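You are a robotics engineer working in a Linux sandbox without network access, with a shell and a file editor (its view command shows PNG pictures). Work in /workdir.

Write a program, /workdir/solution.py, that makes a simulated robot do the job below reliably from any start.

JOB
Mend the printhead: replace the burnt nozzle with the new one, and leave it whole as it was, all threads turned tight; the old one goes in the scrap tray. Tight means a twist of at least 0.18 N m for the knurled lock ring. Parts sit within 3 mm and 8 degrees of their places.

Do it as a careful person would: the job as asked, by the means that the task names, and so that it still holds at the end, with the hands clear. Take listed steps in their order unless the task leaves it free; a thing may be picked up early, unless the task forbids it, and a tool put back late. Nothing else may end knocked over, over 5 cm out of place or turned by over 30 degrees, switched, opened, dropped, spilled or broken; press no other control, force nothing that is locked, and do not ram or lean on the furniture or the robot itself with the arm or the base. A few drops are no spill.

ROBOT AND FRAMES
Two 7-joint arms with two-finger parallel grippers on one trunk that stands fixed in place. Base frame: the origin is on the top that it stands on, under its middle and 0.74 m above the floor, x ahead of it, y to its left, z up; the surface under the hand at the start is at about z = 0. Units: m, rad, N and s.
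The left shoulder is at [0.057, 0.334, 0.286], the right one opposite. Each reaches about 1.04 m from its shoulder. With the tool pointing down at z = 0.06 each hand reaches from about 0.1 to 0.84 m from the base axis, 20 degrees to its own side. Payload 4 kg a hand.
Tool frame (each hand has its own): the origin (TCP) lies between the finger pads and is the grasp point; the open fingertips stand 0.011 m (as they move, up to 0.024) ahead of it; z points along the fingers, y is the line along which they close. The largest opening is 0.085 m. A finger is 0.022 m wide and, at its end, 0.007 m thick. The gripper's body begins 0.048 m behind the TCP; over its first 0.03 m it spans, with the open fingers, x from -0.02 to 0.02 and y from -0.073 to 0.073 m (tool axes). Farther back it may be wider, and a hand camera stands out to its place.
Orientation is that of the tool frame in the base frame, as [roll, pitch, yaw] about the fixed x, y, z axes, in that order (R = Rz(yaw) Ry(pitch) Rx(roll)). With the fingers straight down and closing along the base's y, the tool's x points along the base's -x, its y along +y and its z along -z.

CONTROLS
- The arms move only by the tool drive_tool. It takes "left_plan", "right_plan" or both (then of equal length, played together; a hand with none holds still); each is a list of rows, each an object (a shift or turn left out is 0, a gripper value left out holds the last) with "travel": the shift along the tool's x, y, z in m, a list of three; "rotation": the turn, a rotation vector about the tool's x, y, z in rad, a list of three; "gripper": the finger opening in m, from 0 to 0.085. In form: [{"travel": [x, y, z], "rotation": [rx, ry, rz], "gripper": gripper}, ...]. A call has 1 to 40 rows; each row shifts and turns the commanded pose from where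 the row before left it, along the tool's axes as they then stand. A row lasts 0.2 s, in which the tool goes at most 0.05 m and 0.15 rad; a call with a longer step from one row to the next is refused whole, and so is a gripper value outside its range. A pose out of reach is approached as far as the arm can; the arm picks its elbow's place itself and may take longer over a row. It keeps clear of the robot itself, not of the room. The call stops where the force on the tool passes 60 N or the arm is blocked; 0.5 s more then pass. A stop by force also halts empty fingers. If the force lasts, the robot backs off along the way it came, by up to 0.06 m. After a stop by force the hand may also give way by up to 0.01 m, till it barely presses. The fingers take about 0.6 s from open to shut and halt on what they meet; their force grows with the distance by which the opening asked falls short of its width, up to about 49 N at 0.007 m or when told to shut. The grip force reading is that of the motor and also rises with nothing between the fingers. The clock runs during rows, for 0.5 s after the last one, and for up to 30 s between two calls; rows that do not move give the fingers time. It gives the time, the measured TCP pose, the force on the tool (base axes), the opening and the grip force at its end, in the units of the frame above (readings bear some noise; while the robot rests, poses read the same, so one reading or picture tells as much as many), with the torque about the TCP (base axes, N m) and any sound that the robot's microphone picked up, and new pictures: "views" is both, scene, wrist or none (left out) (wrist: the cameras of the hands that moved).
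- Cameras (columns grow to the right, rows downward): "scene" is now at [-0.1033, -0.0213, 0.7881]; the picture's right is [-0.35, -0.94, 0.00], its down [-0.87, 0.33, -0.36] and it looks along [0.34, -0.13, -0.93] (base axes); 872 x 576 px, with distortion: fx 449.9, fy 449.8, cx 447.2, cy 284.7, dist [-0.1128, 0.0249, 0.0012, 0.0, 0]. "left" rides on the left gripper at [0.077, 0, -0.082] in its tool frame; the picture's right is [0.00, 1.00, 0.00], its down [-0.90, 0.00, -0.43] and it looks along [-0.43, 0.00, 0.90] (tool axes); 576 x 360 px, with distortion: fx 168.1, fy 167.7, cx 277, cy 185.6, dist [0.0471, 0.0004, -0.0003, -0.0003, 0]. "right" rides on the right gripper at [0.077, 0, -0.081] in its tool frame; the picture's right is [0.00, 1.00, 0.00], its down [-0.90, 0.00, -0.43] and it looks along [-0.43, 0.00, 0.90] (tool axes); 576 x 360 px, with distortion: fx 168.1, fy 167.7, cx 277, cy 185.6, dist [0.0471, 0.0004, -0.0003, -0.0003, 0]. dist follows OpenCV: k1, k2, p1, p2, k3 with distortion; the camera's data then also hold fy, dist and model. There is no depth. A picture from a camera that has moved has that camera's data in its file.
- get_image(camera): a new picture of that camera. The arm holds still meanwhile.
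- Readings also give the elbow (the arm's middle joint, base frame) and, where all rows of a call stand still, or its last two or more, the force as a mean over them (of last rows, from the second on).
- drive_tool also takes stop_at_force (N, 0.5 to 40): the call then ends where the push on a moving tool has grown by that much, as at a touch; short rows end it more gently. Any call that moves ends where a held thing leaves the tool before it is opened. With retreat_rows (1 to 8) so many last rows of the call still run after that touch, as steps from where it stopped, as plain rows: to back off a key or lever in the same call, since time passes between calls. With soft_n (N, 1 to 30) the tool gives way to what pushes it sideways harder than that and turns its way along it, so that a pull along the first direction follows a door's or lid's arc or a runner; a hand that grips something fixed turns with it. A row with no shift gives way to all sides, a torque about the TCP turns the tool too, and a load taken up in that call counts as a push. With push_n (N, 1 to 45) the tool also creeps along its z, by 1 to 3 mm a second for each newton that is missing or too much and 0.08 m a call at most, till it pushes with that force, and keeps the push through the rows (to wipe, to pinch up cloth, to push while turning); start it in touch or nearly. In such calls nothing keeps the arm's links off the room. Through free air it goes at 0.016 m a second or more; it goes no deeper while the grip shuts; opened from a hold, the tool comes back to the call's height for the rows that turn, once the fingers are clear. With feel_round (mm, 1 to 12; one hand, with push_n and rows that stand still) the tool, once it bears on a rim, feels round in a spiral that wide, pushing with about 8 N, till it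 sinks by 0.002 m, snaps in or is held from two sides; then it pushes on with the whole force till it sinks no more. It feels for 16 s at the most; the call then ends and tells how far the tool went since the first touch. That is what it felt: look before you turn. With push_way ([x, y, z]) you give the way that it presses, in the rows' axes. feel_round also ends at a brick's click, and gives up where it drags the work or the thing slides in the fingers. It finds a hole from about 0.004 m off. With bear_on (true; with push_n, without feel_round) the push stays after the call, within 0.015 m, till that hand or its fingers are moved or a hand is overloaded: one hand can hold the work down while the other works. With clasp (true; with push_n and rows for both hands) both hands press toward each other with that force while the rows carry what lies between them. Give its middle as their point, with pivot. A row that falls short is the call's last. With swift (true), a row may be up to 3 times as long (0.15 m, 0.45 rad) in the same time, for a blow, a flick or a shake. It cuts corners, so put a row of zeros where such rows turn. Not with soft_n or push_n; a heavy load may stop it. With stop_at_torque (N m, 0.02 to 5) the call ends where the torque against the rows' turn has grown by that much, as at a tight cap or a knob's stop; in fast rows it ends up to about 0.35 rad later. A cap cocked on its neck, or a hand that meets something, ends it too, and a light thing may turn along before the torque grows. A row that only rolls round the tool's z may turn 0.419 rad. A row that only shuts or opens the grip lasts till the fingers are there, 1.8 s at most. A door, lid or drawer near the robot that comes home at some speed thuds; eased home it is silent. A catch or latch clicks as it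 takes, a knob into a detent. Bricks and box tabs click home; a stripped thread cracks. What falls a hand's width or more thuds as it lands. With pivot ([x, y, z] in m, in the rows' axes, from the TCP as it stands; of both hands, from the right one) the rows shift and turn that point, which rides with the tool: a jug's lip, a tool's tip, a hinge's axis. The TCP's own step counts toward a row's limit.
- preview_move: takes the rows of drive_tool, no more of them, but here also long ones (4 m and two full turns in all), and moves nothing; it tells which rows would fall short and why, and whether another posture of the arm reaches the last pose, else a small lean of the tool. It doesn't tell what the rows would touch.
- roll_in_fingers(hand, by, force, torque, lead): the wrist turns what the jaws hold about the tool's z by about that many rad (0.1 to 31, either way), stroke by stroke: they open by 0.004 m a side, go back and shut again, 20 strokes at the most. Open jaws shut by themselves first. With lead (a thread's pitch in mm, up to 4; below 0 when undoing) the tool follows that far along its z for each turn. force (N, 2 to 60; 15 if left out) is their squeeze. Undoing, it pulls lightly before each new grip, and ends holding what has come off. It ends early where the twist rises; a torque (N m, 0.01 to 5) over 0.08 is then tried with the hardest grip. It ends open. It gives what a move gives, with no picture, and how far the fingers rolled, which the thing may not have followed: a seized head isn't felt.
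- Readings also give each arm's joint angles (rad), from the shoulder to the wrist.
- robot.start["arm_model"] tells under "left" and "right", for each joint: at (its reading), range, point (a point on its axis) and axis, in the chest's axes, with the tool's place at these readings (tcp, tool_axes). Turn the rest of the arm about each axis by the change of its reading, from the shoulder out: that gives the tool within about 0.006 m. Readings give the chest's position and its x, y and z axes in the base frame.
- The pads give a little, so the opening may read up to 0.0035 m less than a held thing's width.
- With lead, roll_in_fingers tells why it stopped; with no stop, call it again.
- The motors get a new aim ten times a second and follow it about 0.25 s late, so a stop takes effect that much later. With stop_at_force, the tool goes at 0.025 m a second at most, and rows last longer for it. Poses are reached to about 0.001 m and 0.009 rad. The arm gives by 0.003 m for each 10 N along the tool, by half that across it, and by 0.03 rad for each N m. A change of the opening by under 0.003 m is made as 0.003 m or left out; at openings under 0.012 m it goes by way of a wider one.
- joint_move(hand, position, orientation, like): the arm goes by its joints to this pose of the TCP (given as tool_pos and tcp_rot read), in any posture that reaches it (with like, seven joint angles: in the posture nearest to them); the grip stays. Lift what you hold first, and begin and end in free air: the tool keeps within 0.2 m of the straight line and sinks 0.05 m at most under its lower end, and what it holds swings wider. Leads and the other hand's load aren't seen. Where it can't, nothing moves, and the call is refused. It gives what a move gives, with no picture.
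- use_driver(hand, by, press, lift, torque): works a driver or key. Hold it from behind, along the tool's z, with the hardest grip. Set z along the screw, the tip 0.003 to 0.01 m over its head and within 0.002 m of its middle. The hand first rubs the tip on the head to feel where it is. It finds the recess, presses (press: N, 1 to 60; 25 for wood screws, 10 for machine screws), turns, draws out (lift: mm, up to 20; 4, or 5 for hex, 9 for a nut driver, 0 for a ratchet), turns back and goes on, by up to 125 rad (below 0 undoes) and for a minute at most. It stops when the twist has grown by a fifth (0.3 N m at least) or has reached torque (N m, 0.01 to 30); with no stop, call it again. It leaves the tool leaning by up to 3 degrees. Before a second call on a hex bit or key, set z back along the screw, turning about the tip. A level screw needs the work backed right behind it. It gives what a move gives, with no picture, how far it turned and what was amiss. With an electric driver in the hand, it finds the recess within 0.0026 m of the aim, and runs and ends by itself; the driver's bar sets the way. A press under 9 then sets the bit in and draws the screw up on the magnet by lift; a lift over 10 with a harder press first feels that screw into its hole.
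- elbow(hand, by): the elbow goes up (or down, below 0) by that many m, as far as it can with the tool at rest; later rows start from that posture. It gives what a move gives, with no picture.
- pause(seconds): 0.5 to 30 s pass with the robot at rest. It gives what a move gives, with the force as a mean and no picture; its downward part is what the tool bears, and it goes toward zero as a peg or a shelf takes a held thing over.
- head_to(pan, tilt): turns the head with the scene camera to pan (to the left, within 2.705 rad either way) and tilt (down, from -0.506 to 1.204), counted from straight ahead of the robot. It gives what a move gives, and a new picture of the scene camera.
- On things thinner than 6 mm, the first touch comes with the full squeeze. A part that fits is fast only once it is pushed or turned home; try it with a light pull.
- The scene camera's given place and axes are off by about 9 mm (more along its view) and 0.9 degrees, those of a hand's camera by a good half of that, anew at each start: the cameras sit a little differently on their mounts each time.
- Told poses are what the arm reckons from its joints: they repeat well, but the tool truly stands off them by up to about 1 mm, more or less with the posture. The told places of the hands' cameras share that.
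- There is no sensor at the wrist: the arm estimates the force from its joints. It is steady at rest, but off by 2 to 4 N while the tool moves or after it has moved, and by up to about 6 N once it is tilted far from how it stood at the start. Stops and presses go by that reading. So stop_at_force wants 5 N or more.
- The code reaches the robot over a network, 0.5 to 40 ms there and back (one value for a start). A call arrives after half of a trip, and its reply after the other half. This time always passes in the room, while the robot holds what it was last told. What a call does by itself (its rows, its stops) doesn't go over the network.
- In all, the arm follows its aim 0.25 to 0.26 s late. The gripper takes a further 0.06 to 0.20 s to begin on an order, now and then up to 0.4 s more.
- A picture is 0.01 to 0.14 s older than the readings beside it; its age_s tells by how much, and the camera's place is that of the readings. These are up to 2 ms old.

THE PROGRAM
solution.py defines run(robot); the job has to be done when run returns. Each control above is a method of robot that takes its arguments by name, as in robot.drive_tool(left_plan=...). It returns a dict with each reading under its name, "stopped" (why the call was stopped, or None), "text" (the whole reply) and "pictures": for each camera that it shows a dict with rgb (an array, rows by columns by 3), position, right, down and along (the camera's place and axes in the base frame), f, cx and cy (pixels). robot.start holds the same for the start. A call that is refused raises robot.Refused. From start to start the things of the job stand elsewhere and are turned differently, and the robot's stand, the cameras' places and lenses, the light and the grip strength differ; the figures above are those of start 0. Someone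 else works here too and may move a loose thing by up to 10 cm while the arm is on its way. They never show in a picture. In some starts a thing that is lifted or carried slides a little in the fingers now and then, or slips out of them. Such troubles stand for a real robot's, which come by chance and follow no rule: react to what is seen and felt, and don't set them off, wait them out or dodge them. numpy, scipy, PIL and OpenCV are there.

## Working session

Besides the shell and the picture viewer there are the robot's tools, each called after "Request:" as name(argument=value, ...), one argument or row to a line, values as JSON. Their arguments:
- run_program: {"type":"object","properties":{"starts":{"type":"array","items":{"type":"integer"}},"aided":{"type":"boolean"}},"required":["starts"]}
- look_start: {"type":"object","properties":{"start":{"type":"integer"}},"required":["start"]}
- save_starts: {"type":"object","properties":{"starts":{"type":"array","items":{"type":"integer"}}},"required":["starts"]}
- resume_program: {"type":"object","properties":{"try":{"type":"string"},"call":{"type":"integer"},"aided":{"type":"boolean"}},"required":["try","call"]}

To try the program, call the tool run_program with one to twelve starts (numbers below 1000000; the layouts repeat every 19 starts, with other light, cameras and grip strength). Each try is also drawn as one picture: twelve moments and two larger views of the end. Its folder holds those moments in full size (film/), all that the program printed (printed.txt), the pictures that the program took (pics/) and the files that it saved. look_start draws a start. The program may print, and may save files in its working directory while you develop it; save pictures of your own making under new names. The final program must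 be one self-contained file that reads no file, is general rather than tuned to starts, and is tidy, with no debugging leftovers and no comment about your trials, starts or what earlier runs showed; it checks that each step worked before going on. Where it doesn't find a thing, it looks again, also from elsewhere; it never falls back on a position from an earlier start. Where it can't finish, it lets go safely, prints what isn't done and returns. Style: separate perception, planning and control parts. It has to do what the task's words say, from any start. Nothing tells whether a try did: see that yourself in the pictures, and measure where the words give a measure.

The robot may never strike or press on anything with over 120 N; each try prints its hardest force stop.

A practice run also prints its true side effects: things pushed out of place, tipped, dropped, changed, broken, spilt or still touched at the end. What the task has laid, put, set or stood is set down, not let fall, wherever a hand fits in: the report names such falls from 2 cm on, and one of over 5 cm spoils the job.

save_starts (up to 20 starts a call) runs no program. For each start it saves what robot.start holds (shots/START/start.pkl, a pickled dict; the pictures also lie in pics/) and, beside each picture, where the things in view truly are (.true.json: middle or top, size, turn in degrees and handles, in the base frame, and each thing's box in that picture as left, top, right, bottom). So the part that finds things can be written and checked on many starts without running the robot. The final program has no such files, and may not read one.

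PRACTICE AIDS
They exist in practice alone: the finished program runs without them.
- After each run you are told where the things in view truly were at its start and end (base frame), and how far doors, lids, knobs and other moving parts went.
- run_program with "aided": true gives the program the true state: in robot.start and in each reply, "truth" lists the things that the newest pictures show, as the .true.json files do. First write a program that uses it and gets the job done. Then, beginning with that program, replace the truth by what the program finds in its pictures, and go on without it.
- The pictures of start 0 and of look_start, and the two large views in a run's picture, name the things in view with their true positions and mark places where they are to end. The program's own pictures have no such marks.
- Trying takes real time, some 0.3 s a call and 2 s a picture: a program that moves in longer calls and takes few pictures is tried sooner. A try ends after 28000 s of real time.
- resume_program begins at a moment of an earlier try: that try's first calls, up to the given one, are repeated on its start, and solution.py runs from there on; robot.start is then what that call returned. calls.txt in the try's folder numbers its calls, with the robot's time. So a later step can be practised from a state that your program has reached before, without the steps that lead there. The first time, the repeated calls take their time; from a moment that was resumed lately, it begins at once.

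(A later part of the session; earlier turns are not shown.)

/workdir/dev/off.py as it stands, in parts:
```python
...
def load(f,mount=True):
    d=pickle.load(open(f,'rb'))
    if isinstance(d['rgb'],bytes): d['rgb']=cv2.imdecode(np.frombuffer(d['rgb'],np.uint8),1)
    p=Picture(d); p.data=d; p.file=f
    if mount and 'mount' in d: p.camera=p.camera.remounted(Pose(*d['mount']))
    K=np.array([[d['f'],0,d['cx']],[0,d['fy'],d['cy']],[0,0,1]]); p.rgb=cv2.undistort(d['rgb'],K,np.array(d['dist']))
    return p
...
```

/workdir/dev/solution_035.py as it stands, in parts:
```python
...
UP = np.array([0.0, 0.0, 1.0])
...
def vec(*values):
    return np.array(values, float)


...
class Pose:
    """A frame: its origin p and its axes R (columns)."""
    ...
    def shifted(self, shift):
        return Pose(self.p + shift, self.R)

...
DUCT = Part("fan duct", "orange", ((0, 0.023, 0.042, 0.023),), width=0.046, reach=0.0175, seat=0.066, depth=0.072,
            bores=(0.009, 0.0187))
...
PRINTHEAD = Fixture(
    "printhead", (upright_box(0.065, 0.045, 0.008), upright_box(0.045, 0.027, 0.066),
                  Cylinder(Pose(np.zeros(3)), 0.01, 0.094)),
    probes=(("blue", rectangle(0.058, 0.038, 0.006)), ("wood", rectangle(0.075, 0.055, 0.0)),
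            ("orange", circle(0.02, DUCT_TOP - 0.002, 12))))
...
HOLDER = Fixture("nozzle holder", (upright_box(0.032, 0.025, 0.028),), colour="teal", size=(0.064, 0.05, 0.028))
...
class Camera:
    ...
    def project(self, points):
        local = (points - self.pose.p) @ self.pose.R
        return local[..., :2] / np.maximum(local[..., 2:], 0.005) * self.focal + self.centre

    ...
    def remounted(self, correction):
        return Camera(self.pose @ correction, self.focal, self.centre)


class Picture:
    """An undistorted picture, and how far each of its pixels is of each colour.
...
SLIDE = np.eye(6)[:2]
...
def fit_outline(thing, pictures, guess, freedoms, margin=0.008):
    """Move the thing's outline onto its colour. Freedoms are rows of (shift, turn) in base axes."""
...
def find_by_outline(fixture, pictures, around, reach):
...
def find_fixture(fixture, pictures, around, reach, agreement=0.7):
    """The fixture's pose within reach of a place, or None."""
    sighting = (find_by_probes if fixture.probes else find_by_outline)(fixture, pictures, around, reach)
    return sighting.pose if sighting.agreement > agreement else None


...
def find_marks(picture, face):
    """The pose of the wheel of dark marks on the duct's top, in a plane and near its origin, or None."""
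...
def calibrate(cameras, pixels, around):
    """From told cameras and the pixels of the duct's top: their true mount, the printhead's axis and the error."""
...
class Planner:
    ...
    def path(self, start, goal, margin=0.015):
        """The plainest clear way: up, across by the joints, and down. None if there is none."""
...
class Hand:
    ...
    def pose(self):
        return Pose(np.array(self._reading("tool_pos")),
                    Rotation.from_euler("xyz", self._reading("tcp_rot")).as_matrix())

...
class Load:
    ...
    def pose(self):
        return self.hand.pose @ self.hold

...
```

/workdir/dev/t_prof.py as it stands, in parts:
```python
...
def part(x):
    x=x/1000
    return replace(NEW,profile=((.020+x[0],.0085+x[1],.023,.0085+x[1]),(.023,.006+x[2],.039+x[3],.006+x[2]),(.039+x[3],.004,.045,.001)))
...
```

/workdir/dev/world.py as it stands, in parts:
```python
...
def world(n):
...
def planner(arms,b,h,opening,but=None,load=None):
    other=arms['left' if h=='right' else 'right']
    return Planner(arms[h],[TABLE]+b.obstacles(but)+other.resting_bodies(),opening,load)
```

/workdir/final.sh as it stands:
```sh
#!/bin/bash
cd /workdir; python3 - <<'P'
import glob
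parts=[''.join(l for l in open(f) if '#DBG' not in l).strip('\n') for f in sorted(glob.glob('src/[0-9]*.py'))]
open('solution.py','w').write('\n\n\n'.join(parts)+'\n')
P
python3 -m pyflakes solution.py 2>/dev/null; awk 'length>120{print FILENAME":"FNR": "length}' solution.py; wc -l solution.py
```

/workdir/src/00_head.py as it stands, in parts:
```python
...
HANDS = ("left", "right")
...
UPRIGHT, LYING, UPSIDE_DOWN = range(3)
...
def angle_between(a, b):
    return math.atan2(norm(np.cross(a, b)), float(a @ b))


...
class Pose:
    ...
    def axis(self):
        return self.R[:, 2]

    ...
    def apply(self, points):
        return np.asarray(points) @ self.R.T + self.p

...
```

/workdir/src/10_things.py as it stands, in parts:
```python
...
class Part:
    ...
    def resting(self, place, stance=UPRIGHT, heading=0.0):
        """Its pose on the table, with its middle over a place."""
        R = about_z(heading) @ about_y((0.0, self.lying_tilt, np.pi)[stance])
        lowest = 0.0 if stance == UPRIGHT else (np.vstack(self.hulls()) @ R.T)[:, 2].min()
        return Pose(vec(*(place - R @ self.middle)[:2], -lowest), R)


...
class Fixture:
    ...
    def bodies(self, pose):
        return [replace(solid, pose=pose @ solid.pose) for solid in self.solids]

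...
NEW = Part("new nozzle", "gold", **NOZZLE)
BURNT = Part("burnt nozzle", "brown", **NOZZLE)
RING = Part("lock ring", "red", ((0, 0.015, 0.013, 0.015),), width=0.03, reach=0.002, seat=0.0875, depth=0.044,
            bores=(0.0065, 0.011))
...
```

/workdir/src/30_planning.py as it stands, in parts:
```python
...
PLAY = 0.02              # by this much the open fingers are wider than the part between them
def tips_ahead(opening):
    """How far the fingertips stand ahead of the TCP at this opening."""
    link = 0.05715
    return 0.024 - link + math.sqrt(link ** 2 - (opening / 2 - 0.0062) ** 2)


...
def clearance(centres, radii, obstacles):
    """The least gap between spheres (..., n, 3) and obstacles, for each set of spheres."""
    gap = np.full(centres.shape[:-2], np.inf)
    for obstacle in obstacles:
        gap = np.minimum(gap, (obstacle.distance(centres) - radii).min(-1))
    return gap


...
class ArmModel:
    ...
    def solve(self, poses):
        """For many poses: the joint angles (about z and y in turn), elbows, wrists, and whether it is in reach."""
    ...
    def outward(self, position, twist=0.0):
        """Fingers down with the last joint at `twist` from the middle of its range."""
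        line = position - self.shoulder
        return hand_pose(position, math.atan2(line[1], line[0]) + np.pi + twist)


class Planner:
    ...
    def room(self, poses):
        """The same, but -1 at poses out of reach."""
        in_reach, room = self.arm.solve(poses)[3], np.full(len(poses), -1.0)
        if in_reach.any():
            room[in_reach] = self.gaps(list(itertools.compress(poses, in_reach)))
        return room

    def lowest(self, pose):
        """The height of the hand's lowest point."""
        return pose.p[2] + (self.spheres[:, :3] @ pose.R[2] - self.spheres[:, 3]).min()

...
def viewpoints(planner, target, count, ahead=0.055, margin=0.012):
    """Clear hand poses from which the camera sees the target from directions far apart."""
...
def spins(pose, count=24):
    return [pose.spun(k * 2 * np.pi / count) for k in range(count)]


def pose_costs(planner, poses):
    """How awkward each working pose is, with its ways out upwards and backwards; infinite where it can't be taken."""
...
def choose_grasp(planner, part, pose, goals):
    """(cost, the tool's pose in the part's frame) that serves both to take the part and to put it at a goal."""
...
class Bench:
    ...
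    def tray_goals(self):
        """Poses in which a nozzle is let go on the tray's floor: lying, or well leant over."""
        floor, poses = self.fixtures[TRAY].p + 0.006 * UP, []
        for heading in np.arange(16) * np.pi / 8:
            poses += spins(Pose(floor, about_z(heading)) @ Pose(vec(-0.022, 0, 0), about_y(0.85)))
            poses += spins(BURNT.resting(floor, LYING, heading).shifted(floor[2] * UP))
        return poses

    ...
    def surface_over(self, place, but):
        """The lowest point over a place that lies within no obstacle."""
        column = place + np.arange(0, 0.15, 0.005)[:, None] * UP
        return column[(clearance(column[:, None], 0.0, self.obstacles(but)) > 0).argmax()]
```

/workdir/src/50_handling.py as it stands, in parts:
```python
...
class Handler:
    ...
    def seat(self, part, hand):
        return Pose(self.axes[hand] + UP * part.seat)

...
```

```bash
cd /workdir && cp dev/solution_035.py /tmp/sol035.py && cat > /tmp/t89.py <<'P'
import sys, json, numpy as np, math
sys.path.insert(0,'/tmp')
from sol035 import *
from PIL import Image
D='runs/035_start89/pics/'
def pic(n):
    j=json.load(open(D+n+'.json')); j['rgb']=np.array(Image.open(D+n+'.png').convert('RGB')); return Picture(j)
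sc=pic('007_scene')
head=find_fixture(PRINTHEAD,[sc],vec(0.35,0,0),0.35)
h=find_fixture(HOLDER,[sc],head.p,0.4); print('scene holder',h and (h.p.round(4),round(math.degrees(h.yaw))))
duct=Pose(vec(0.29,0.115,DUCT.seat)); allp=[]; mounts={}
for names in (['010_left','015_left','018_left','020_left','023_left'],['028_right','030_right','033_right','037_right','040_right']):
    ps=[pic(n) for n in names]; cams=[];px=[]
    for p in ps:
        m=find_marks(p,fit_outline(DUCT,[p],duct,SLIDE,0.02).pose.shifted(UP*DUCT.length))
        if m: cams.append(p.camera); px.append(p.camera.project(m.p))
    mount,ax,err=calibrate(cams,px,duct.p); print(ax.round(4),err); mounts[names[0][4:]]=mount
    for p in ps: p.camera=p.camera.remounted(mount)
    allp+=ps
s=find_by_outline(HOLDER,allp,h.p,0.12); print('hands holder',s.pose.p.round(4),round(math.degrees(s.pose.yaw),1),s.agreement)
import pickle,glob
st=pickle.load(open(sorted(glob.glob('shots/13/start.pkl'))[0],'rb'))
print({k:st[k] for k in ('chest position',)})
P
python3 /tmp/t89.py; grep -n -E "#1(2[3-9]|3[0-9]|4[0-5]) " runs/036_start89/log.txt | cut -c1-260
```

```text
scene holder (array([0.2564, 0.3177, 0.    ]), 92)
[0.2892 0.1145 0.    ] 0.0002761864432932073
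[0.2895 0.115  0.    ] 0.00016847554553436626
hands holder [0.2698 0.3063 0.    ] 90.8 0.9482949648928924
{'chest position': [0.0001, 0.0001, 0.2857]}
169:  #123 picture left look_round
170:  #124 365.8 drive l n29  p 0.2698 -0.0061 0.0732 r [-3.14, 0.0, 1.576] F [-1.4, -1.2, 0.8] w 0.0601 g 0.0 q7 -1.688  
171:  #125 368.0 elbow l n0 {'by': 0.3} p 0.2699 -0.0065 0.0732 r [-3.142, 0.0, 1.574] F [-0.2, 0.3, 2.5] w 0.0601 g 0.0 q7 -2.297  ['left hand out of reach, approached as far as the arm can: row 1']
172:  #126 picture left look_round
177:  #127 370.5 drive l n1  p 0.2698 -0.0063 0.0730 r [-3.142, 0.0, 1.574] F [-0.3, 0.4, 2.5] w 0.032 g 0.1 q7 -2.295  
178:  #128 373.3 drive l n11  p 0.2598 -0.0196 0.0665 r [3.14, -0.14, 0.611] F [1.1, 0.8, 1.6] w 0.032 g 0.0 q7 -1.789  
179:  #129 374.2 drive l n2  p 0.2615 -0.0173 0.0627 r [3.138, -0.14, 0.614] F [0.2, -0.1, 1.4] w 0.032 g 0.0 q7 -1.787  
180:  #130 376.5 drive l n9 {'stop_at_force': 9} p 0.2648 -0.0142 0.0266 r [3.14, -0.14, 0.614] F [-0.4, -0.2, 2.1] w 0.032 g 0.1 q7 -1.778  
181:  #131 picture left check_place
183:  #132 377.7 drive l n1  p 0.2648 -0.0143 0.0266 r [3.14, -0.14, 0.614] F [-0.3, -0.2, 2.2] w 0.0125 g 35.9 q7 -1.778  
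184:  #133 379.9 drive l n8  p 0.2656 -0.0141 0.0577 r [3.138, -0.14, 0.614] F [0.3, -0.2, -0.5] w 0.0119 g 36.0 q7 -1.772 HOLDERR [ 2.2 -0.  -0.1] tilt 98/98 
185:  #134 388.4 drive l n40  p 0.2951 0.1353 0.1952 r [0.979, 1.571, -0.847] F [-2.5, -1.8, 1.6] w 0.0119 g 35.7 q7 0.04 HOLDERR [ 2.4 -0.1 -0.1] tilt 0/0 
186:  #135 389.6 drive l n3  p 0.2952 0.1345 0.1522 r [0.15, 1.567, -1.677] F [-1.7, -1.7, 2.5] w 0.0119 g 35.4 q7 0.112 HOLDERR [ 2.5 -0.1  0. ] tilt 0/0 
187:  #136 picture left lower
188:  #137 390.3 drive l n1  p 0.2953 0.1344 0.1474 r [0.011, 1.569, -1.817] F [-1.9, -2.3, 1.4] w 0.0119 g 35.8 q7 0.117 HOLDERR [ 1.7 -0.2 -0. ] tilt 0/0 
189:  #138 391.1 drive l n1  p 0.2938 0.1345 0.1444 r [0.051, 1.568, -1.779] F [-1.5, -2.0, 1.2] w 0.0119 g 35.7 q7 0.124 HOLDERR [ 1.7  0.4 -0.1] tilt 0/0 
190:  #139 394.4 drive l n14 {'stop_at_force': 8} p 0.2945 0.1341 0.1100 r [0.597, 1.564, -1.227] F [-1.9, -0.9, 2.7] w 0.0119 g 36.0 q7 0.168 HOLDERR [ 0.3  0.4 -0.5] tilt 1/0 ['stopped in row 14 (left hand): TOUCH']
192:  #140 395.3 drive l n1  p 0.2945 0.1341 0.1101 r [-0.847, 1.571, -2.672] F [-2.3, -0.1, 2.1] w 0.032 g 0.1 q7 0.164  
193:  #141 396.4 drive l n3  p 0.3045 0.1733 0.1104 r [2.609, 1.569, 0.785] F [-1.3, -3.0, 1.4] w 0.032 g 0.0 q7 0.113  
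194:  #142 picture left check_place
197:  #143 402.6 drive l n27  p 0.3822 0.3883 0.3275 r [-3.14, 0.005, 0.185] F [0.0, -0.2, 0.4] w 0.032 g 0.0 q7 -0.002  
198:  #144 410.3 drive r n36  p 0.1713 0.1517 0.0710 r [3.133, -0.005, -0.785] F [1.3, -1.4, 0.0] w 0.0601 g 0.2 q7 -2.08  
199:  #145 picture right look_round
```

```bash
cd /workdir && cat dev/off.py; cat dev/t_plan.py | head -50; ls shots | tr '\n' ' '; nproc
```

```text
import sys,time,pickle,glob,os
os.chdir('/workdir')
def log(*a): print(*a)
exec(''.join(open(f'src/{n}.py').read() for n in ('00_head','10_things','20_perception','30_planning')))
from PIL import Image
def load(f,mount=True):
    d=pickle.load(open(f,'rb'))
    if isinstance(d['rgb'],bytes): d['rgb']=cv2.imdecode(np.frombuffer(d['rgb'],np.uint8),1)
    p=Picture(d); p.data=d; p.file=f
    if mount and 'mount' in d: p.camera=p.camera.remounted(Pose(*d['mount']))
    K=np.array([[d['f'],0,d['cx']],[0,d['fy'],d['cy']],[0,0,1]]); p.rgb=cv2.undistort(d['rgb'],K,np.array(d['dist']))
    return p
def true(p,name):
    return next((t for t in p.data['truth'] or [] if t['name']==name and 'centre' in t),None)
def crop(p,point,half,scale,pts=(),lines=(),img=None,label=None):
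    c=np.round(p.camera.project(point)).astype(int); a=cv2.copyMakeBorder(p.rgb if img is None else img,400,400,400,400,0)
    c=c.clip(-300,np.array(p.size)+300)
    a=cv2.resize(a[c[1]-half+400:c[1]+half+400,c[0]-half+400:c[0]+half+400],None,fx=scale,fy=scale,interpolation=cv2.INTER_CUBIC)
    f=lambda q:np.round(((np.asarray(q)-c+half+0.5)*scale-0.5)*16).astype(np.int32)
    for q in pts: cv2.circle(a,tuple(f(q).tolist()),24,(0,255,0),-1,cv2.LINE_AA,4)
    for l in lines: cv2.polylines(a,[f(cv2.convexHull(l.astype(np.float32))[:,0])],True,(0,255,255),1,cv2.LINE_AA,4)
    cv2.putText(a,label or '/'.join(p.file.split('/')[1:])[4:20],(3,12),0,0.42,(255,0,255),1)
    return a
def sheet(ims,cols,out='a'):
    ims=ims+[np.zeros_like(ims[0])]*(-len(ims)%cols)
    Image.fromarray(np.vstack([np.hstack(ims[i:i+cols]) for i in range(0,len(ims),cols)])).save(f'pics/{out}.png')
exec(open('/workdir/dev/world.py').read())
for n in range(19):
    arms,b,T=world(n); del b.parts[DUCT],b.parts[RING]
    out=[]; t0=time.time()
    for h in HANDS:
        gp=planner(arms,b,h,BURNT.width+PLAY,BURNT,hand_spheres(BURNT.width))
        c,g=choose_grasp(gp,BURNT,b.parts[BURNT],b.tray_goals())
        out.append(f"{h} {c:.2f} {g and round(math.degrees(angle_between(g.axis,-UP)))}")
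    t1=time.time(); B=b.parts.pop(BURNT)
    for h in HANDS:
        gp=planner(arms,b,h,NEW.width+PLAY,NEW,hand_spheres(NEW.width))
        c,g=choose_grasp(gp,NEW,b.parts[NEW],spins(B))
        ok=g and planner(arms,b,h,NEW.width+PLAY).path(arms[h].rest,(b.parts[NEW]@g).shifted(-APPROACH*(b.parts[NEW]@g).axis)) is not None
        out.append(f"| new {h} {c:.2f} {g and round(math.degrees(angle_between(g.axis,-UP)))} {ok}")
    print(n,*out,round(t1-t0,1),round(time.time()-t1,1))
0 1 10 11 12 13 14 15 16 17 18 19 2 20 21 22 23 24 25 26 27 28 29 3 30 31 32 33 34 35 36 37 4 5 52 56 6 7 8 9 2
```

```bash
cd /workdir && cat > dev/t_berth.py <<'P'
exec(open('/workdir/dev/world.py').read())
_hs=hand_spheres
PAD=float(sys.argv[1])
def hand_spheres(o):
    s=_hs(o); s[(s[:,2]<-0.06)&(s[:,3]>0.015),3]+=PAD; return s
for n in range(19):
    arms,b,T=world(n); out=[]
    t=T['new nozzle']
    if t['tilt']>45:
        b.parts[NEW]=NEW.resting(vec(*t['centre'][:2],0),LYING,math.radians(122+90)+0.0); 
        b.parts[NEW]=NEW.resting(vec(0.274,-0.013,0),LYING,math.radians(-145))
    del b.parts[DUCT],b.parts[RING]
    def best(part,goals):
        r=[]
        for h in HANDS:
            gp=planner(arms,b,h,part.width+PLAY,part,hand_spheres(part.width))
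            c,g=choose_grasp(gp,part,b.parts[part],goals)
            r.append(f"{c:.2f}/{g and round(math.degrees(angle_between(g.axis,-UP)))}")
        return ' '.join(r)
    out.append('burnt '+best(BURNT,b.tray_goals())); B=b.parts.pop(BURNT)
    out.append('| new '+best(NEW,spins(B)))
    out.append('| views '+' '.join(str(len(viewpoints(planner(arms,b,h,0.06),b.surface_over(b.parts[NEW].apply(NEW.middle),NEW),3,0.0575))) for h in HANDS))
    b.parts[DUCT]=b.seat(DUCT)
    out.append('| cal '+' '.join(str(len(viewpoints(planner(arms,b,h,0.06),b.seat(DUCT).apply(UP*DUCT.length),4,0.05)))+str(len(viewpoints(planner(arms,b,h,0.06),b.seat(DUCT).apply(UP*DUCT.length),1,0.11,0.04))) for h in HANDS))
    del b.parts[DUCT]
    rr=[]
    for h in HANDS:
        gp=planner(arms,b,h,RING.width+PLAY,RING,hand_spheres(RING.width))
        rr.append(f"{gp.room([arms[h].outward(b.seat(RING).p+UP*(0.005+tips_ahead(RING.width)),tw) for tw in np.linspace(-2.4,2.4,17)]).min()*1000:.0f}")
    print(n,t['tilt'],*out,'| ring',*rr,flush=True)
P
(python3 dev/t_berth.py 0 > /tmp/b0.txt 2>&1 &) ; python3 dev/t_berth.py 0.004 > /tmp/b4.txt 2>&1; sleep 5; paste -d'\n' /tmp/b0.txt /tmp/b4.txt
```

```text
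0 0 burnt 0.32/0 0.30/0 | new 0.27/0 0.26/0 | views 3 3 | cal 41 41 | ring 5 5
0 0 burnt 0.32/0 0.30/0 | new 0.27/0 0.26/0 | views 3 3 | cal 41 41 | ring 5 5
1 0 burnt 0.32/0 0.28/0 | new 0.28/0 0.27/0 | views 3 3 | cal 41 41 | ring 5 5
1 0 burnt 0.32/0 0.28/0 | new 0.28/0 0.27/0 | views 3 3 | cal 41 41 | ring 5 5
2 10 burnt 0.44/0 0.30/0 | new 1.16/30 0.95/15 | views 3 3 | cal 41 41 | ring 5 5
2 10 burnt 0.44/0 0.30/0 | new 1.16/30 0.97/15 | views 3 3 | cal 41 41 | ring 5 5
3 0 burnt 0.31/0 0.30/0 | new 1.40/45 0.83/15 | views 3 3 | cal 41 41 | ring 5 5
3 0 burnt 0.31/0 0.30/0 | new 1.43/45 0.86/15 | views 3 3 | cal 41 41 | ring 5 5
4 0 burnt 0.36/0 0.31/0 | new 0.27/0 0.27/0 | views 3 3 | cal 41 41 | ring 5 5
4 0 burnt 0.36/0 0.31/0 | new 0.27/0 0.27/0 | views 3 3 | cal 41 41 | ring 5 5
5 0 burnt 0.35/0 0.27/0 | new 0.65/15 0.28/0 | views 3 3 | cal 41 41 | ring 5 5
5 0 burnt 0.35/0 0.27/0 | new 0.65/15 0.28/0 | views 3 3 | cal 41 41 | ring 5 5
6 0 burnt 0.34/0 0.28/0 | new 0.27/0 0.27/0 | views 3 3 | cal 41 41 | ring 5 5
6 0 burnt 0.34/0 0.28/0 | new 0.27/0 0.27/0 | views 3 3 | cal 41 41 | ring 5 5
7 0 burnt 0.32/0 0.30/0 | new 0.90/30 0.28/0 | views 3 3 | cal 41 41 | ring 5 5
7 0 burnt 0.32/0 0.30/0 | new 0.90/30 0.30/0 | views 3 3 | cal 41 41 | ring 5 5
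8 0 burnt 0.34/0 0.28/0 | new 0.30/0 0.32/0 | views 3 3 | cal 41 41 | ring 5 5
8 0 burnt 0.34/0 0.28/0 | new 0.30/0 0.33/0 | views 3 3 | cal 41 41 | ring 5 5
9 0 burnt 0.32/0 0.28/0 | new 0.65/15 0.27/0 | views 3 3 | cal 41 41 | ring 5 5
9 0 burnt 0.32/0 0.28/0 | new 0.65/15 0.27/0 | views 3 3 | cal 41 41 | ring 5 5
10 0 burnt 0.35/0 0.27/0 | new 0.27/0 0.27/0 | views 3 3 | cal 41 41 | ring 5 5
10 0 burnt 0.35/0 0.27/0 | new 0.27/0 0.27/0 | views 3 3 | cal 41 41 | ring 5 5
11 0 burnt 0.33/0 0.27/0 | new 0.79/15 0.28/0 | views 3 3 | cal 41 41 | ring 5 5
11 0 burnt 0.33/0 0.28/0 | new 0.79/15 0.36/0 | views 3 3 | cal 41 41 | ring 5 5
12 0 burnt 0.32/0 0.28/0 | new 0.64/15 0.27/0 | views 3 3 | cal 41 41 | ring 5 5
12 0 burnt 0.32/0 0.28/0 | new 0.64/15 0.27/0 | views 3 3 | cal 41 41 | ring 5 5
13 98 burnt 0.31/0 0.30/0 | new 2.51/90 inf/None | views 3 3 | cal 41 41 | ring 5 5
13 98 burnt 0.31/0 0.30/0 | new 2.59/90 inf/None | views 3 3 | cal 41 41 | ring 5 5
14 0 burnt 0.34/0 0.27/0 | new 0.27/0 0.28/0 | views 3 3 | cal 41 41 | ring 5 5
14 0 burnt 0.34/0 0.27/0 | new 0.27/0 0.28/0 | views 3 3 | cal 41 41 | ring 5 5
15 0 burnt 0.34/0 0.27/0 | new 0.27/0 0.27/0 | views 3 3 | cal 41 41 | ring 5 5
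15 0 burnt 0.34/0 0.27/0 | new 0.27/0 0.27/0 | views 3 3 | cal 41 41 | ring 5 5
16 0 burnt 0.35/0 0.27/0 | new 0.79/15 0.43/0 | views 3 3 | cal 41 41 | ring 5 5
16 0 burnt 0.35/0 0.27/0 | new 0.79/15 0.43/0 | views 3 3 | cal 41 41 | ring 5 5
17 0 burnt 0.31/0 0.30/0 | new 0.64/15 0.26/0 | views 3 3 | cal 41 41 | ring 5 5
17 0 burnt 0.31/0 0.30/0 | new 0.64/15 0.26/0 | views 3 3 | cal 41 41 | ring 5 5
18 0 burnt 0.44/0 0.30/0 | new 1.00/30 0.70/15 | views 3 3 | cal 41 41 | ring 5 5
18 0 burnt 0.44/0 0.30/0 | new 1.00/30 0.73/15 | views 3 3 | cal 41 41 | ring 5 5
```

```bash
cd /workdir && cat > dev/t_berth2.py <<'P'
exec(open('/workdir/dev/world.py').read())
_hs=hand_spheres
for PAD in (0,0.004):
    def hand_spheres(o):
        s=_hs(o); s[(s[:,2]<-0.06)&(s[:,3]>0.015),3]+=PAD; return s
    arms,b,T=world(13)
    b.parts[NEW]=NEW.resting(vec(0.274,-0.013,0),LYING,math.radians(-145))
    del b.parts[RING]; B=b.parts.pop(BURNT)
    b.parts[DUCT]=DUCT.resting(vec(0.17,0.155,0)); b.parts[RING]=RING.resting(vec(0.17,0.035,0))
    gp=planner(arms,b,'left',NEW.width+PLAY,NEW,hand_spheres(NEW.width))
    c,g=choose_grasp(gp,NEW,b.parts[NEW],spins(B)); print(PAD,c,g.p.round(3),g.R.round(2).tolist())
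    tools=[q@g for q in spins(B)]; costs=pose_costs(gp,tools)
    hold=b.fixtures[HOLDER]; H=HOLDER.bodies(hold); s=_hs(0.032)
    for t,k in zip(tools,costs):
        gap=clearance(t.apply(s[:,:3]),s[:,3],H); 
        if gp.arm.solve([t])[3][0]: print('  ',t.axis.round(2),round(k,2),'holder gap',round(float(gap)*1000,1),'room',round(gp.room([t])[0]*1000,1),'low',round(gp.lowest(t)*1000,1))
P
python3 dev/t_berth2.py
```

```text
0 2.508408055204311 [-0.02   0.     0.036] [[-0.0, 0.0, 1.0], [0.0, 1.0, 0.0], [-1.0, 0.0, -0.0]]
   [ 1.  0. -0.] inf holder gap 129.2 room -29.9 low 7.0
   [ 0.97  0.26 -0.  ] inf holder gap 147.0 room -70.4 low 7.0
   [ 0.87  0.5  -0.  ] inf holder gap 156.0 room -45.0 low 7.0
   [ 0.71  0.71 -0.  ] inf holder gap 158.4 room 4.6 low 7.0
   [ 0.5   0.87 -0.  ] 0.3 holder gap 161.7 room 4.6 low 7.0
   [-0.87 -0.5  -0.  ] inf holder gap 102.0 room -92.0 low 7.0
   [-0.71 -0.71 -0.  ] inf holder gap 82.2 room -68.0 low 7.0
   [-0.5  -0.87 -0.  ] inf holder gap 50.6 room -22.3 low 7.0
   [-0.26 -0.97 -0.  ] 0.3 holder gap 7.8 room 4.6 low 7.0
   [-0. -1. -0.] inf holder gap -1.0 room -1.0 low 7.0
0.004 2.5964080552043107 [-0.02   0.     0.036] [[-0.0, 0.0, 1.0], [0.0, 1.0, 0.0], [-1.0, 0.0, -0.0]]
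   [ 1.  0. -0.] inf holder gap 129.2 room -29.9 low 3.0
   [ 0.97  0.26 -0.  ] inf holder gap 147.0 room -70.4 low 3.0
   [ 0.87  0.5  -0.  ] inf holder gap 156.0 room -49.0 low 3.0
   [ 0.71  0.71 -0.  ] inf holder gap 158.4 room 3.0 low 3.0
   [ 0.5   0.87 -0.  ] 0.39 holder gap 161.7 room 3.0 low 3.0
   [-0.87 -0.5  -0.  ] inf holder gap 102.0 room -92.0 low 3.0
   [-0.71 -0.71 -0.  ] inf holder gap 82.2 room -68.0 low 3.0
   [-0.5  -0.87 -0.  ] inf holder gap 50.6 room -26.3 low 3.0
   [-0.26 -0.97 -0.  ] 0.39 holder gap 7.8 room 3.0 low 3.0
   [-0. -1. -0.] inf holder gap -1.0 room -5.0 low 3.0
```

```bash
cd /workdir && ./final.sh && cmp solution.py dev/solution_035.py && echo identical
```

```text
1879 solution.py
identical
```

Request:
run_program(
  starts=[97,98,99,100,101,102,103,104,105,106,107,108],
  aided=false,
)

```text
start 97: the program ran to its end; ended at 542 s after 196 calls; force stops 0; side effects: none; picture: runs/037_start97/film.png
truly, at the start (base frame, m): new nozzle middle [0.141, 0.274, 0.029], turned -74.0 degrees; knurled lock ring middle [0.29, 0.065, 0.094], turned -90.0 degrees; fan duct middle [0.29, 0.065, 0.087], turned -90.0 degrees; burnt nozzle middle [0.29, 0.065, 0.097], turned -90.0 degrees; scrap tray top [0.29, -0.175, 0.004], turned -90.0 degrees; printhead leaflet middle [0.478, 0.139, 0.133], turned -98.0 degrees; scrap tray middle [0.29, -0.175, 0.013], turned -90.0 degrees; nozzle holder middle [0.165, 0.244, 0.014], turned -108.0 degrees
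truly, at the end (base frame, m): new nozzle middle [0.29, 0.065, 0.097], turned 15.0 degrees; knurled lock ring middle [0.29, 0.065, 0.094], turned -148.0 degrees; fan duct middle [0.29, 0.065, 0.087], turned -90.0 degrees; burnt nozzle middle [0.296, -0.173, 0.012], turned -14.0 degrees; scrap tray top [0.29, -0.174, 0.004], turned -90.0 degrees; printhead leaflet middle [0.478, 0.139, 0.133], turned -98.0 degrees; scrap tray middle [0.29, -0.174, 0.013], turned -90.0 degrees; nozzle holder middle [0.165, 0.244, 0.014], turned -109.0 degrees
Done.

start 98: the program ran to its end; ended at 529 s after 188 calls; force stops 0; side effects: none; picture: runs/037_start98/film.png
truly, at the start (base frame, m): new nozzle middle [0.124, 0.27, 0.023], turned -169.0 degrees; fan duct middle [0.29, 0.115, 0.087], turned -90.0 degrees; burnt nozzle middle [0.29, 0.115, 0.097], turned -90.0 degrees; scrap tray top [0.29, -0.125, 0.004], turned -90.0 degrees; scrap tray middle [0.29, -0.125, 0.013], turned -90.0 degrees; printhead leaflet middle [0.495, 0.192, 0.133], turned -97.0 degrees; nozzle holder middle [0.27, 0.305, 0.014], turned -90.0 degrees
truly, at the end (base frame, m): new nozzle middle [0.29, 0.115, 0.097], turned -80.0 degrees; knurled lock ring middle [0.29, 0.115, 0.094], turned -147.0 degrees; fan duct middle [0.29, 0.115, 0.087], turned -90.0 degrees; burnt nozzle middle [0.291, -0.123, 0.012], turned -10.0 degrees; scrap tray top [0.29, -0.125, 0.004], turned -90.0 degrees; printhead leaflet middle [0.495, 0.192, 0.133], turned -97.0 degrees; nozzle holder middle [0.27, 0.305, 0.014], turned -90.0 degrees; scrap tray middle [0.29, -0.125, 0.013], turned -90.0 degrees
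Done.

start 99: the program ran to its end; ended at 536 s after 192 calls; force stops 0; side effects: none; picture: runs/037_start99/film.png
truly, at the start (base frame, m): new nozzle middle [0.281, -0.077, 0.023], turned -176.0 degrees; knurled lock ring middle [0.24, 0.065, 0.094], turned -90.0 degrees; fan duct middle [0.24, 0.065, 0.087], turned -90.0 degrees; burnt nozzle middle [0.24, 0.065, 0.097], turned -90.0 degrees; scrap tray top [0.24, -0.175, 0.004], turned -90.0 degrees; printhead leaflet middle [0.489, -0.027, 0.133], turned -82.0 degrees; nozzle holder middle [0.22, 0.255, 0.014], turned -90.0 degrees; scrap tray middle [0.24, -0.175, 0.013], turned -90.0 degrees
truly, at the end (base frame, m): new nozzle middle [0.24, 0.065, 0.097], turned -160.0 degrees; knurled lock ring middle [0.24, 0.065, 0.094], turned -144.0 degrees; fan duct middle [0.24, 0.065, 0.087], turned -89.0 degrees; burnt nozzle middle [0.237, -0.172, 0.012], turned 34.0 degrees; scrap tray top [0.24, -0.175, 0.004], turned -90.0 degrees; nozzle holder middle [0.22, 0.255, 0.014], turned -90.0 degrees; scrap tray middle [0.24, -0.175, 0.013], turned -90.0 degrees; printhead leaflet middle [0.489, -0.027, 0.133], turned -82.0 degrees
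Done.

start 100: the program ran to its end; ended at 1058 s after 343 calls; force stops 0; side effects: none; picture: runs/037_start100/film.png
truly, at the start (base frame, m): new nozzle middle [0.115, 0.053, 0.023], turned 105.0 degrees; knurled lock ring middle [0.29, -0.085, 0.094], turned -90.0 degrees; fan duct middle [0.29, -0.085, 0.087], turned -90.0 degrees; burnt nozzle middle [0.29, -0.085, 0.097], turned -90.0 degrees; scrap tray top [0.29, -0.325, 0.004], turned -90.0 degrees; printhead leaflet middle [0.511, -0.163, 0.133], turned -87.0 degrees; nozzle holder middle [0.27, 0.105, 0.014], turned -90.0 degrees; scrap tray middle [0.29, -0.325, 0.013], turned -90.0 degrees
truly, at the end (base frame, m): new nozzle middle [0.29, -0.085, 0.097], turned 76.0 degrees; knurled lock ring middle [0.29, -0.085, 0.094], turned -159.0 degrees; fan duct middle [0.29, -0.085, 0.087], turned 117.0 degrees; burnt nozzle middle [0.296, -0.32, 0.012], turned -41.0 degrees; scrap tray top [0.29, -0.325, 0.004], turned -90.0 degrees; scrap tray middle [0.29, -0.325, 0.013], turned -90.0 degrees; printhead leaflet middle [0.511, -0.163, 0.133], turned -87.0 degrees; nozzle holder middle [0.27, 0.105, 0.014], turned -90.0 degrees
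Trouble: the left hand did not get there: stopped in row 6 (left hand): the held thing left the tool; the commanded pose is now the measured one.
Trouble: the left hand did not get there: stopped in row 6 (left hand): the held thing left the tool; the commanded pose is now the measured one.
Done.

start 101: the program ran to its end; ended at 542 s after 199 calls; force stops 0; side effects: none; picture: runs/037_start101/film.png
truly, at the start (base frame, m): new nozzle middle [0.249, 0.063, 0.023], turned -51.0 degrees; fan duct middle [0.29, -0.035, 0.087], turned -90.0 degrees; burnt nozzle middle [0.29, -0.035, 0.097], turned -90.0 degrees; scrap tray top [0.29, -0.275, 0.004], turned -90.0 degrees; printhead leaflet middle [0.52, -0.037, 0.133], turned -105.0 degrees; scrap tray middle [0.29, -0.275, 0.013], turned -90.0 degrees; nozzle holder middle [0.27, 0.155, 0.014], turned -90.0 degrees
truly, at the end (base frame, m): new nozzle middle [0.29, -0.035, 0.097], turned -50.0 degrees; knurled lock ring middle [0.29, -0.035, 0.094], turned -137.0 degrees; fan duct middle [0.29, -0.035, 0.087], turned -90.0 degrees; burnt nozzle middle [0.283, -0.277, 0.012], turned -25.0 degrees; scrap tray top [0.29, -0.276, 0.004], turned -90.0 degrees; scrap tray middle [0.29, -0.276, 0.013], turned -90.0 degrees; nozzle holder middle [0.27, 0.155, 0.014], turned -90.0 degrees; printhead leaflet middle [0.52, -0.037, 0.133], turned -105.0 degrees
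Done.

start 102: the program ran to its end; ended at 577 s after 197 calls; force stops 0; side effects: none; picture: runs/037_start102/film.png
truly, at the start (base frame, m): new nozzle middle [0.205, 0.293, 0.023], turned -159.0 degrees; fan duct middle [0.19, 0.015, 0.087], turned -90.0 degrees; burnt nozzle middle [0.19, 0.015, 0.097], turned -90.0 degrees; scrap tray top [0.19, -0.225, 0.004], turned -90.0 degrees; printhead leaflet middle [0.448, -0.069, 0.133], turned -90.0 degrees; scrap tray middle [0.19, -0.225, 0.013], turned -90.0 degrees; nozzle holder middle [0.17, 0.205, 0.014], turned -90.0 degrees
truly, at the end (base frame, m): new nozzle middle [0.19, 0.015, 0.097], turned -174.0 degrees; knurled lock ring middle [0.19, 0.015, 0.094], turned -133.0 degrees; fan duct middle [0.19, 0.015, 0.087], turned -91.0 degrees; burnt nozzle middle [0.188, -0.234, 0.012], turned -127.0 degrees; scrap tray top [0.19, -0.225, 0.004], turned -90.0 degrees; scrap tray middle [0.19, -0.225, 0.013], turned -90.0 degrees; printhead leaflet middle [0.448, -0.069, 0.133], turned -90.0 degrees; nozzle holder middle [0.17, 0.205, 0.014], turned -90.0 degrees
Done.

start 103: the program ran to its end; ended at 562 s after 198 calls; force stops 0; side effects: none; picture: runs/037_start103/film.png
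truly, at the start (base frame, m): new nozzle middle [0.124, -0.028, 0.023], turned -147.0 degrees; fan duct middle [0.29, -0.035, 0.087], turned -90.0 degrees; burnt nozzle middle [0.29, -0.035, 0.097], turned -90.0 degrees; scrap tray top [0.29, -0.275, 0.004], turned -90.0 degrees; printhead leaflet middle [0.555, 0.033, 0.133], turned -87.0 degrees; scrap tray middle [0.29, -0.275, 0.013], turned -90.0 degrees; nozzle holder middle [0.27, 0.155, 0.014], turned -90.0 degrees
truly, at the end (base frame, m): new nozzle middle [0.29, -0.035, 0.097], turned -162.0 degrees; knurled lock ring middle [0.29, -0.035, 0.094], turned 174.0 degrees; fan duct middle [0.29, -0.035, 0.087], turned -92.0 degrees; burnt nozzle middle [0.293, -0.266, 0.012], turned -98.0 degrees; scrap tray top [0.29, -0.275, 0.004], turned -90.0 degrees; scrap tray middle [0.29, -0.275, 0.013], turned -90.0 degrees; nozzle holder middle [0.27, 0.155, 0.014], turned -90.0 degrees
Done.

start 104: the program ran to its end; ended at 549 s after 196 calls; force stops 0; side effects: none; picture: runs/037_start104/film.png
truly, at the start (base frame, m): new nozzle middle [0.165, 0.196, 0.023], turned 133.0 degrees; fan duct middle [0.34, 0.115, 0.087], turned -90.0 degrees; burnt nozzle middle [0.34, 0.115, 0.097], turned -90.0 degrees; scrap tray top [0.34, -0.125, 0.004], turned -90.0 degrees; printhead leaflet middle [0.538, 0.143, 0.133], turned -96.0 degrees; nozzle holder middle [0.32, 0.305, 0.014], turned -90.0 degrees; scrap tray middle [0.34, -0.125, 0.013], turned -90.0 degrees
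truly, at the end (base frame, m): new nozzle middle [0.34, 0.115, 0.097], turned 118.0 degrees; knurled lock ring middle [0.34, 0.115, 0.094], turned -137.0 degrees; fan duct middle [0.34, 0.115, 0.087], turned -90.0 degrees; burnt nozzle middle [0.339, -0.131, 0.012], turned -168.0 degrees; scrap tray top [0.34, -0.125, 0.004], turned -90.0 degrees; nozzle holder middle [0.32, 0.305, 0.014], turned -90.0 degrees; printhead leaflet middle [0.538, 0.143, 0.133], turned -96.0 degrees; scrap tray middle [0.34, -0.125, 0.013], turned -90.0 degrees
Done.

start 105: the program ran to its end; ended at 571 s after 199 calls; force stops 0; side effects: none; picture: runs/037_start105/film.png
truly, at the start (base frame, m): new nozzle middle [0.275, -0.133, 0.023], turned 106.0 degrees; knurled lock ring middle [0.34, -0.035, 0.094], turned -90.0 degrees; fan duct middle [0.34, -0.035, 0.087], turned -90.0 degrees; burnt nozzle middle [0.34, -0.035, 0.097], turned -90.0 degrees; scrap tray top [0.34, -0.275, 0.004], turned -90.0 degrees; printhead leaflet middle [0.575, 0.076, 0.133], turned -89.0 degrees; scrap tray middle [0.34, -0.275, 0.013], turned -90.0 degrees; nozzle holder middle [0.32, 0.155, 0.014], turned -90.0 degrees
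truly, at the end (base frame, m): new nozzle middle [0.34, -0.035, 0.097], turned 104.0 degrees; knurled lock ring middle [0.34, -0.035, 0.094], turned -117.0 degrees; fan duct middle [0.34, -0.035, 0.087], turned -91.0 degrees; burnt nozzle middle [0.338, -0.265, 0.012], turned -28.0 degrees; scrap tray top [0.34, -0.276, 0.004], turned -90.0 degrees; scrap tray middle [0.34, -0.276, 0.013], turned -90.0 degrees; nozzle holder middle [0.32, 0.155, 0.014], turned -90.0 degrees; printhead leaflet middle [0.575, 0.076, 0.133], turned -89.0 degrees
Done.

start 106: the program ran to its end; ended at 676 s after 243 calls; force stops 0; side effects: none; picture: runs/037_start106/film.png
truly, at the start (base frame, m): new nozzle middle [0.075, 0.063, 0.023], turned -150.0 degrees; fan duct middle [0.19, -0.085, 0.087], turned -90.0 degrees; burnt nozzle middle [0.19, -0.085, 0.097], turned -90.0 degrees; scrap tray top [0.19, -0.325, 0.004], turned -90.0 degrees; printhead leaflet middle [0.482, -0.082, 0.133], turned -92.0 degrees; scrap tray middle [0.19, -0.325, 0.013], turned -90.0 degrees
truly, at the end (base frame, m): new nozzle middle [0.19, -0.085, 0.097], turned -164.0 degrees; knurled lock ring middle [0.19, -0.085, 0.094], turned -105.0 degrees; fan duct middle [0.19, -0.085, 0.087], turned -89.0 degrees; burnt nozzle middle [0.187, -0.314, 0.012], turned -30.0 degrees; scrap tray top [0.19, -0.325, 0.004], turned -90.0 degrees; scrap tray middle [0.19, -0.325, 0.013], turned -90.0 degrees; printhead leaflet middle [0.482, -0.082, 0.133], turned -92.0 degrees
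Trouble: the lock ring doesn't go down to its seat.
Done.

start 107: the program ran to its end; ended at 588 s after 202 calls; force stops 0; side effects: none; picture: runs/037_start107/film.png
truly, at the start (base frame, m): new nozzle middle [0.284, 0.236, 0.023], turned 79.0 degrees; fan duct middle [0.34, 0.115, 0.087], turned -90.0 degrees; burnt nozzle middle [0.34, 0.115, 0.097], turned -90.0 degrees; scrap tray top [0.34, -0.125, 0.004], turned -90.0 degrees; scrap tray middle [0.34, -0.125, 0.013], turned -90.0 degrees; printhead leaflet middle [0.565, 0.113, 0.133], turned -89.0 degrees; nozzle holder middle [0.32, 0.305, 0.014], turned -90.0 degrees
truly, at the end (base frame, m): new nozzle middle [0.34, 0.115, 0.097], turned 65.0 degrees; fan duct middle [0.34, 0.115, 0.087], turned -90.0 degrees; burnt nozzle middle [0.343, -0.128, 0.012], turned -169.0 degrees; scrap tray top [0.34, -0.125, 0.004], turned -90.0 degrees; nozzle holder middle [0.32, 0.305, 0.014], turned -90.0 degrees; scrap tray middle [0.34, -0.125, 0.013], turned -90.0 degrees; printhead leaflet middle [0.565, 0.113, 0.133], turned -89.0 degrees
Done.

start 108: the program ran to its end; ended at 623 s after 223 calls; force stops 0; side effects: none; picture: runs/037_start108/film.png
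truly, at the start (base frame, m): new nozzle middle [0.28, -0.005, 0.008], turned 122.0 degrees; fan duct middle [0.29, 0.115, 0.087], turned -90.0 degrees; burnt nozzle middle [0.29, 0.115, 0.097], turned -90.0 degrees; scrap tray top [0.29, -0.125, 0.004], turned -90.0 degrees; scrap tray middle [0.29, -0.125, 0.013], turned -90.0 degrees; printhead leaflet middle [0.545, 0.154, 0.133], turned -77.0 degrees; nozzle holder middle [0.27, 0.305, 0.014], turned -90.0 degrees
truly, at the end (base frame, m): new nozzle middle [0.29, 0.115, 0.097], turned -171.0 degrees; knurled lock ring middle [0.29, 0.115, 0.094], turned -147.0 degrees; fan duct middle [0.29, 0.115, 0.087], turned -90.0 degrees; burnt nozzle middle [0.301, -0.129, 0.012], turned -12.0 degrees; scrap tray top [0.29, -0.125, 0.004], turned -90.0 degrees; nozzle holder middle [0.27, 0.305, 0.014], turned -90.0 degrees; printhead leaflet middle [0.545, 0.154, 0.133], turned -77.0 degrees; scrap tray middle [0.29, -0.125, 0.013], turned -90.0 degrees
Done.
```

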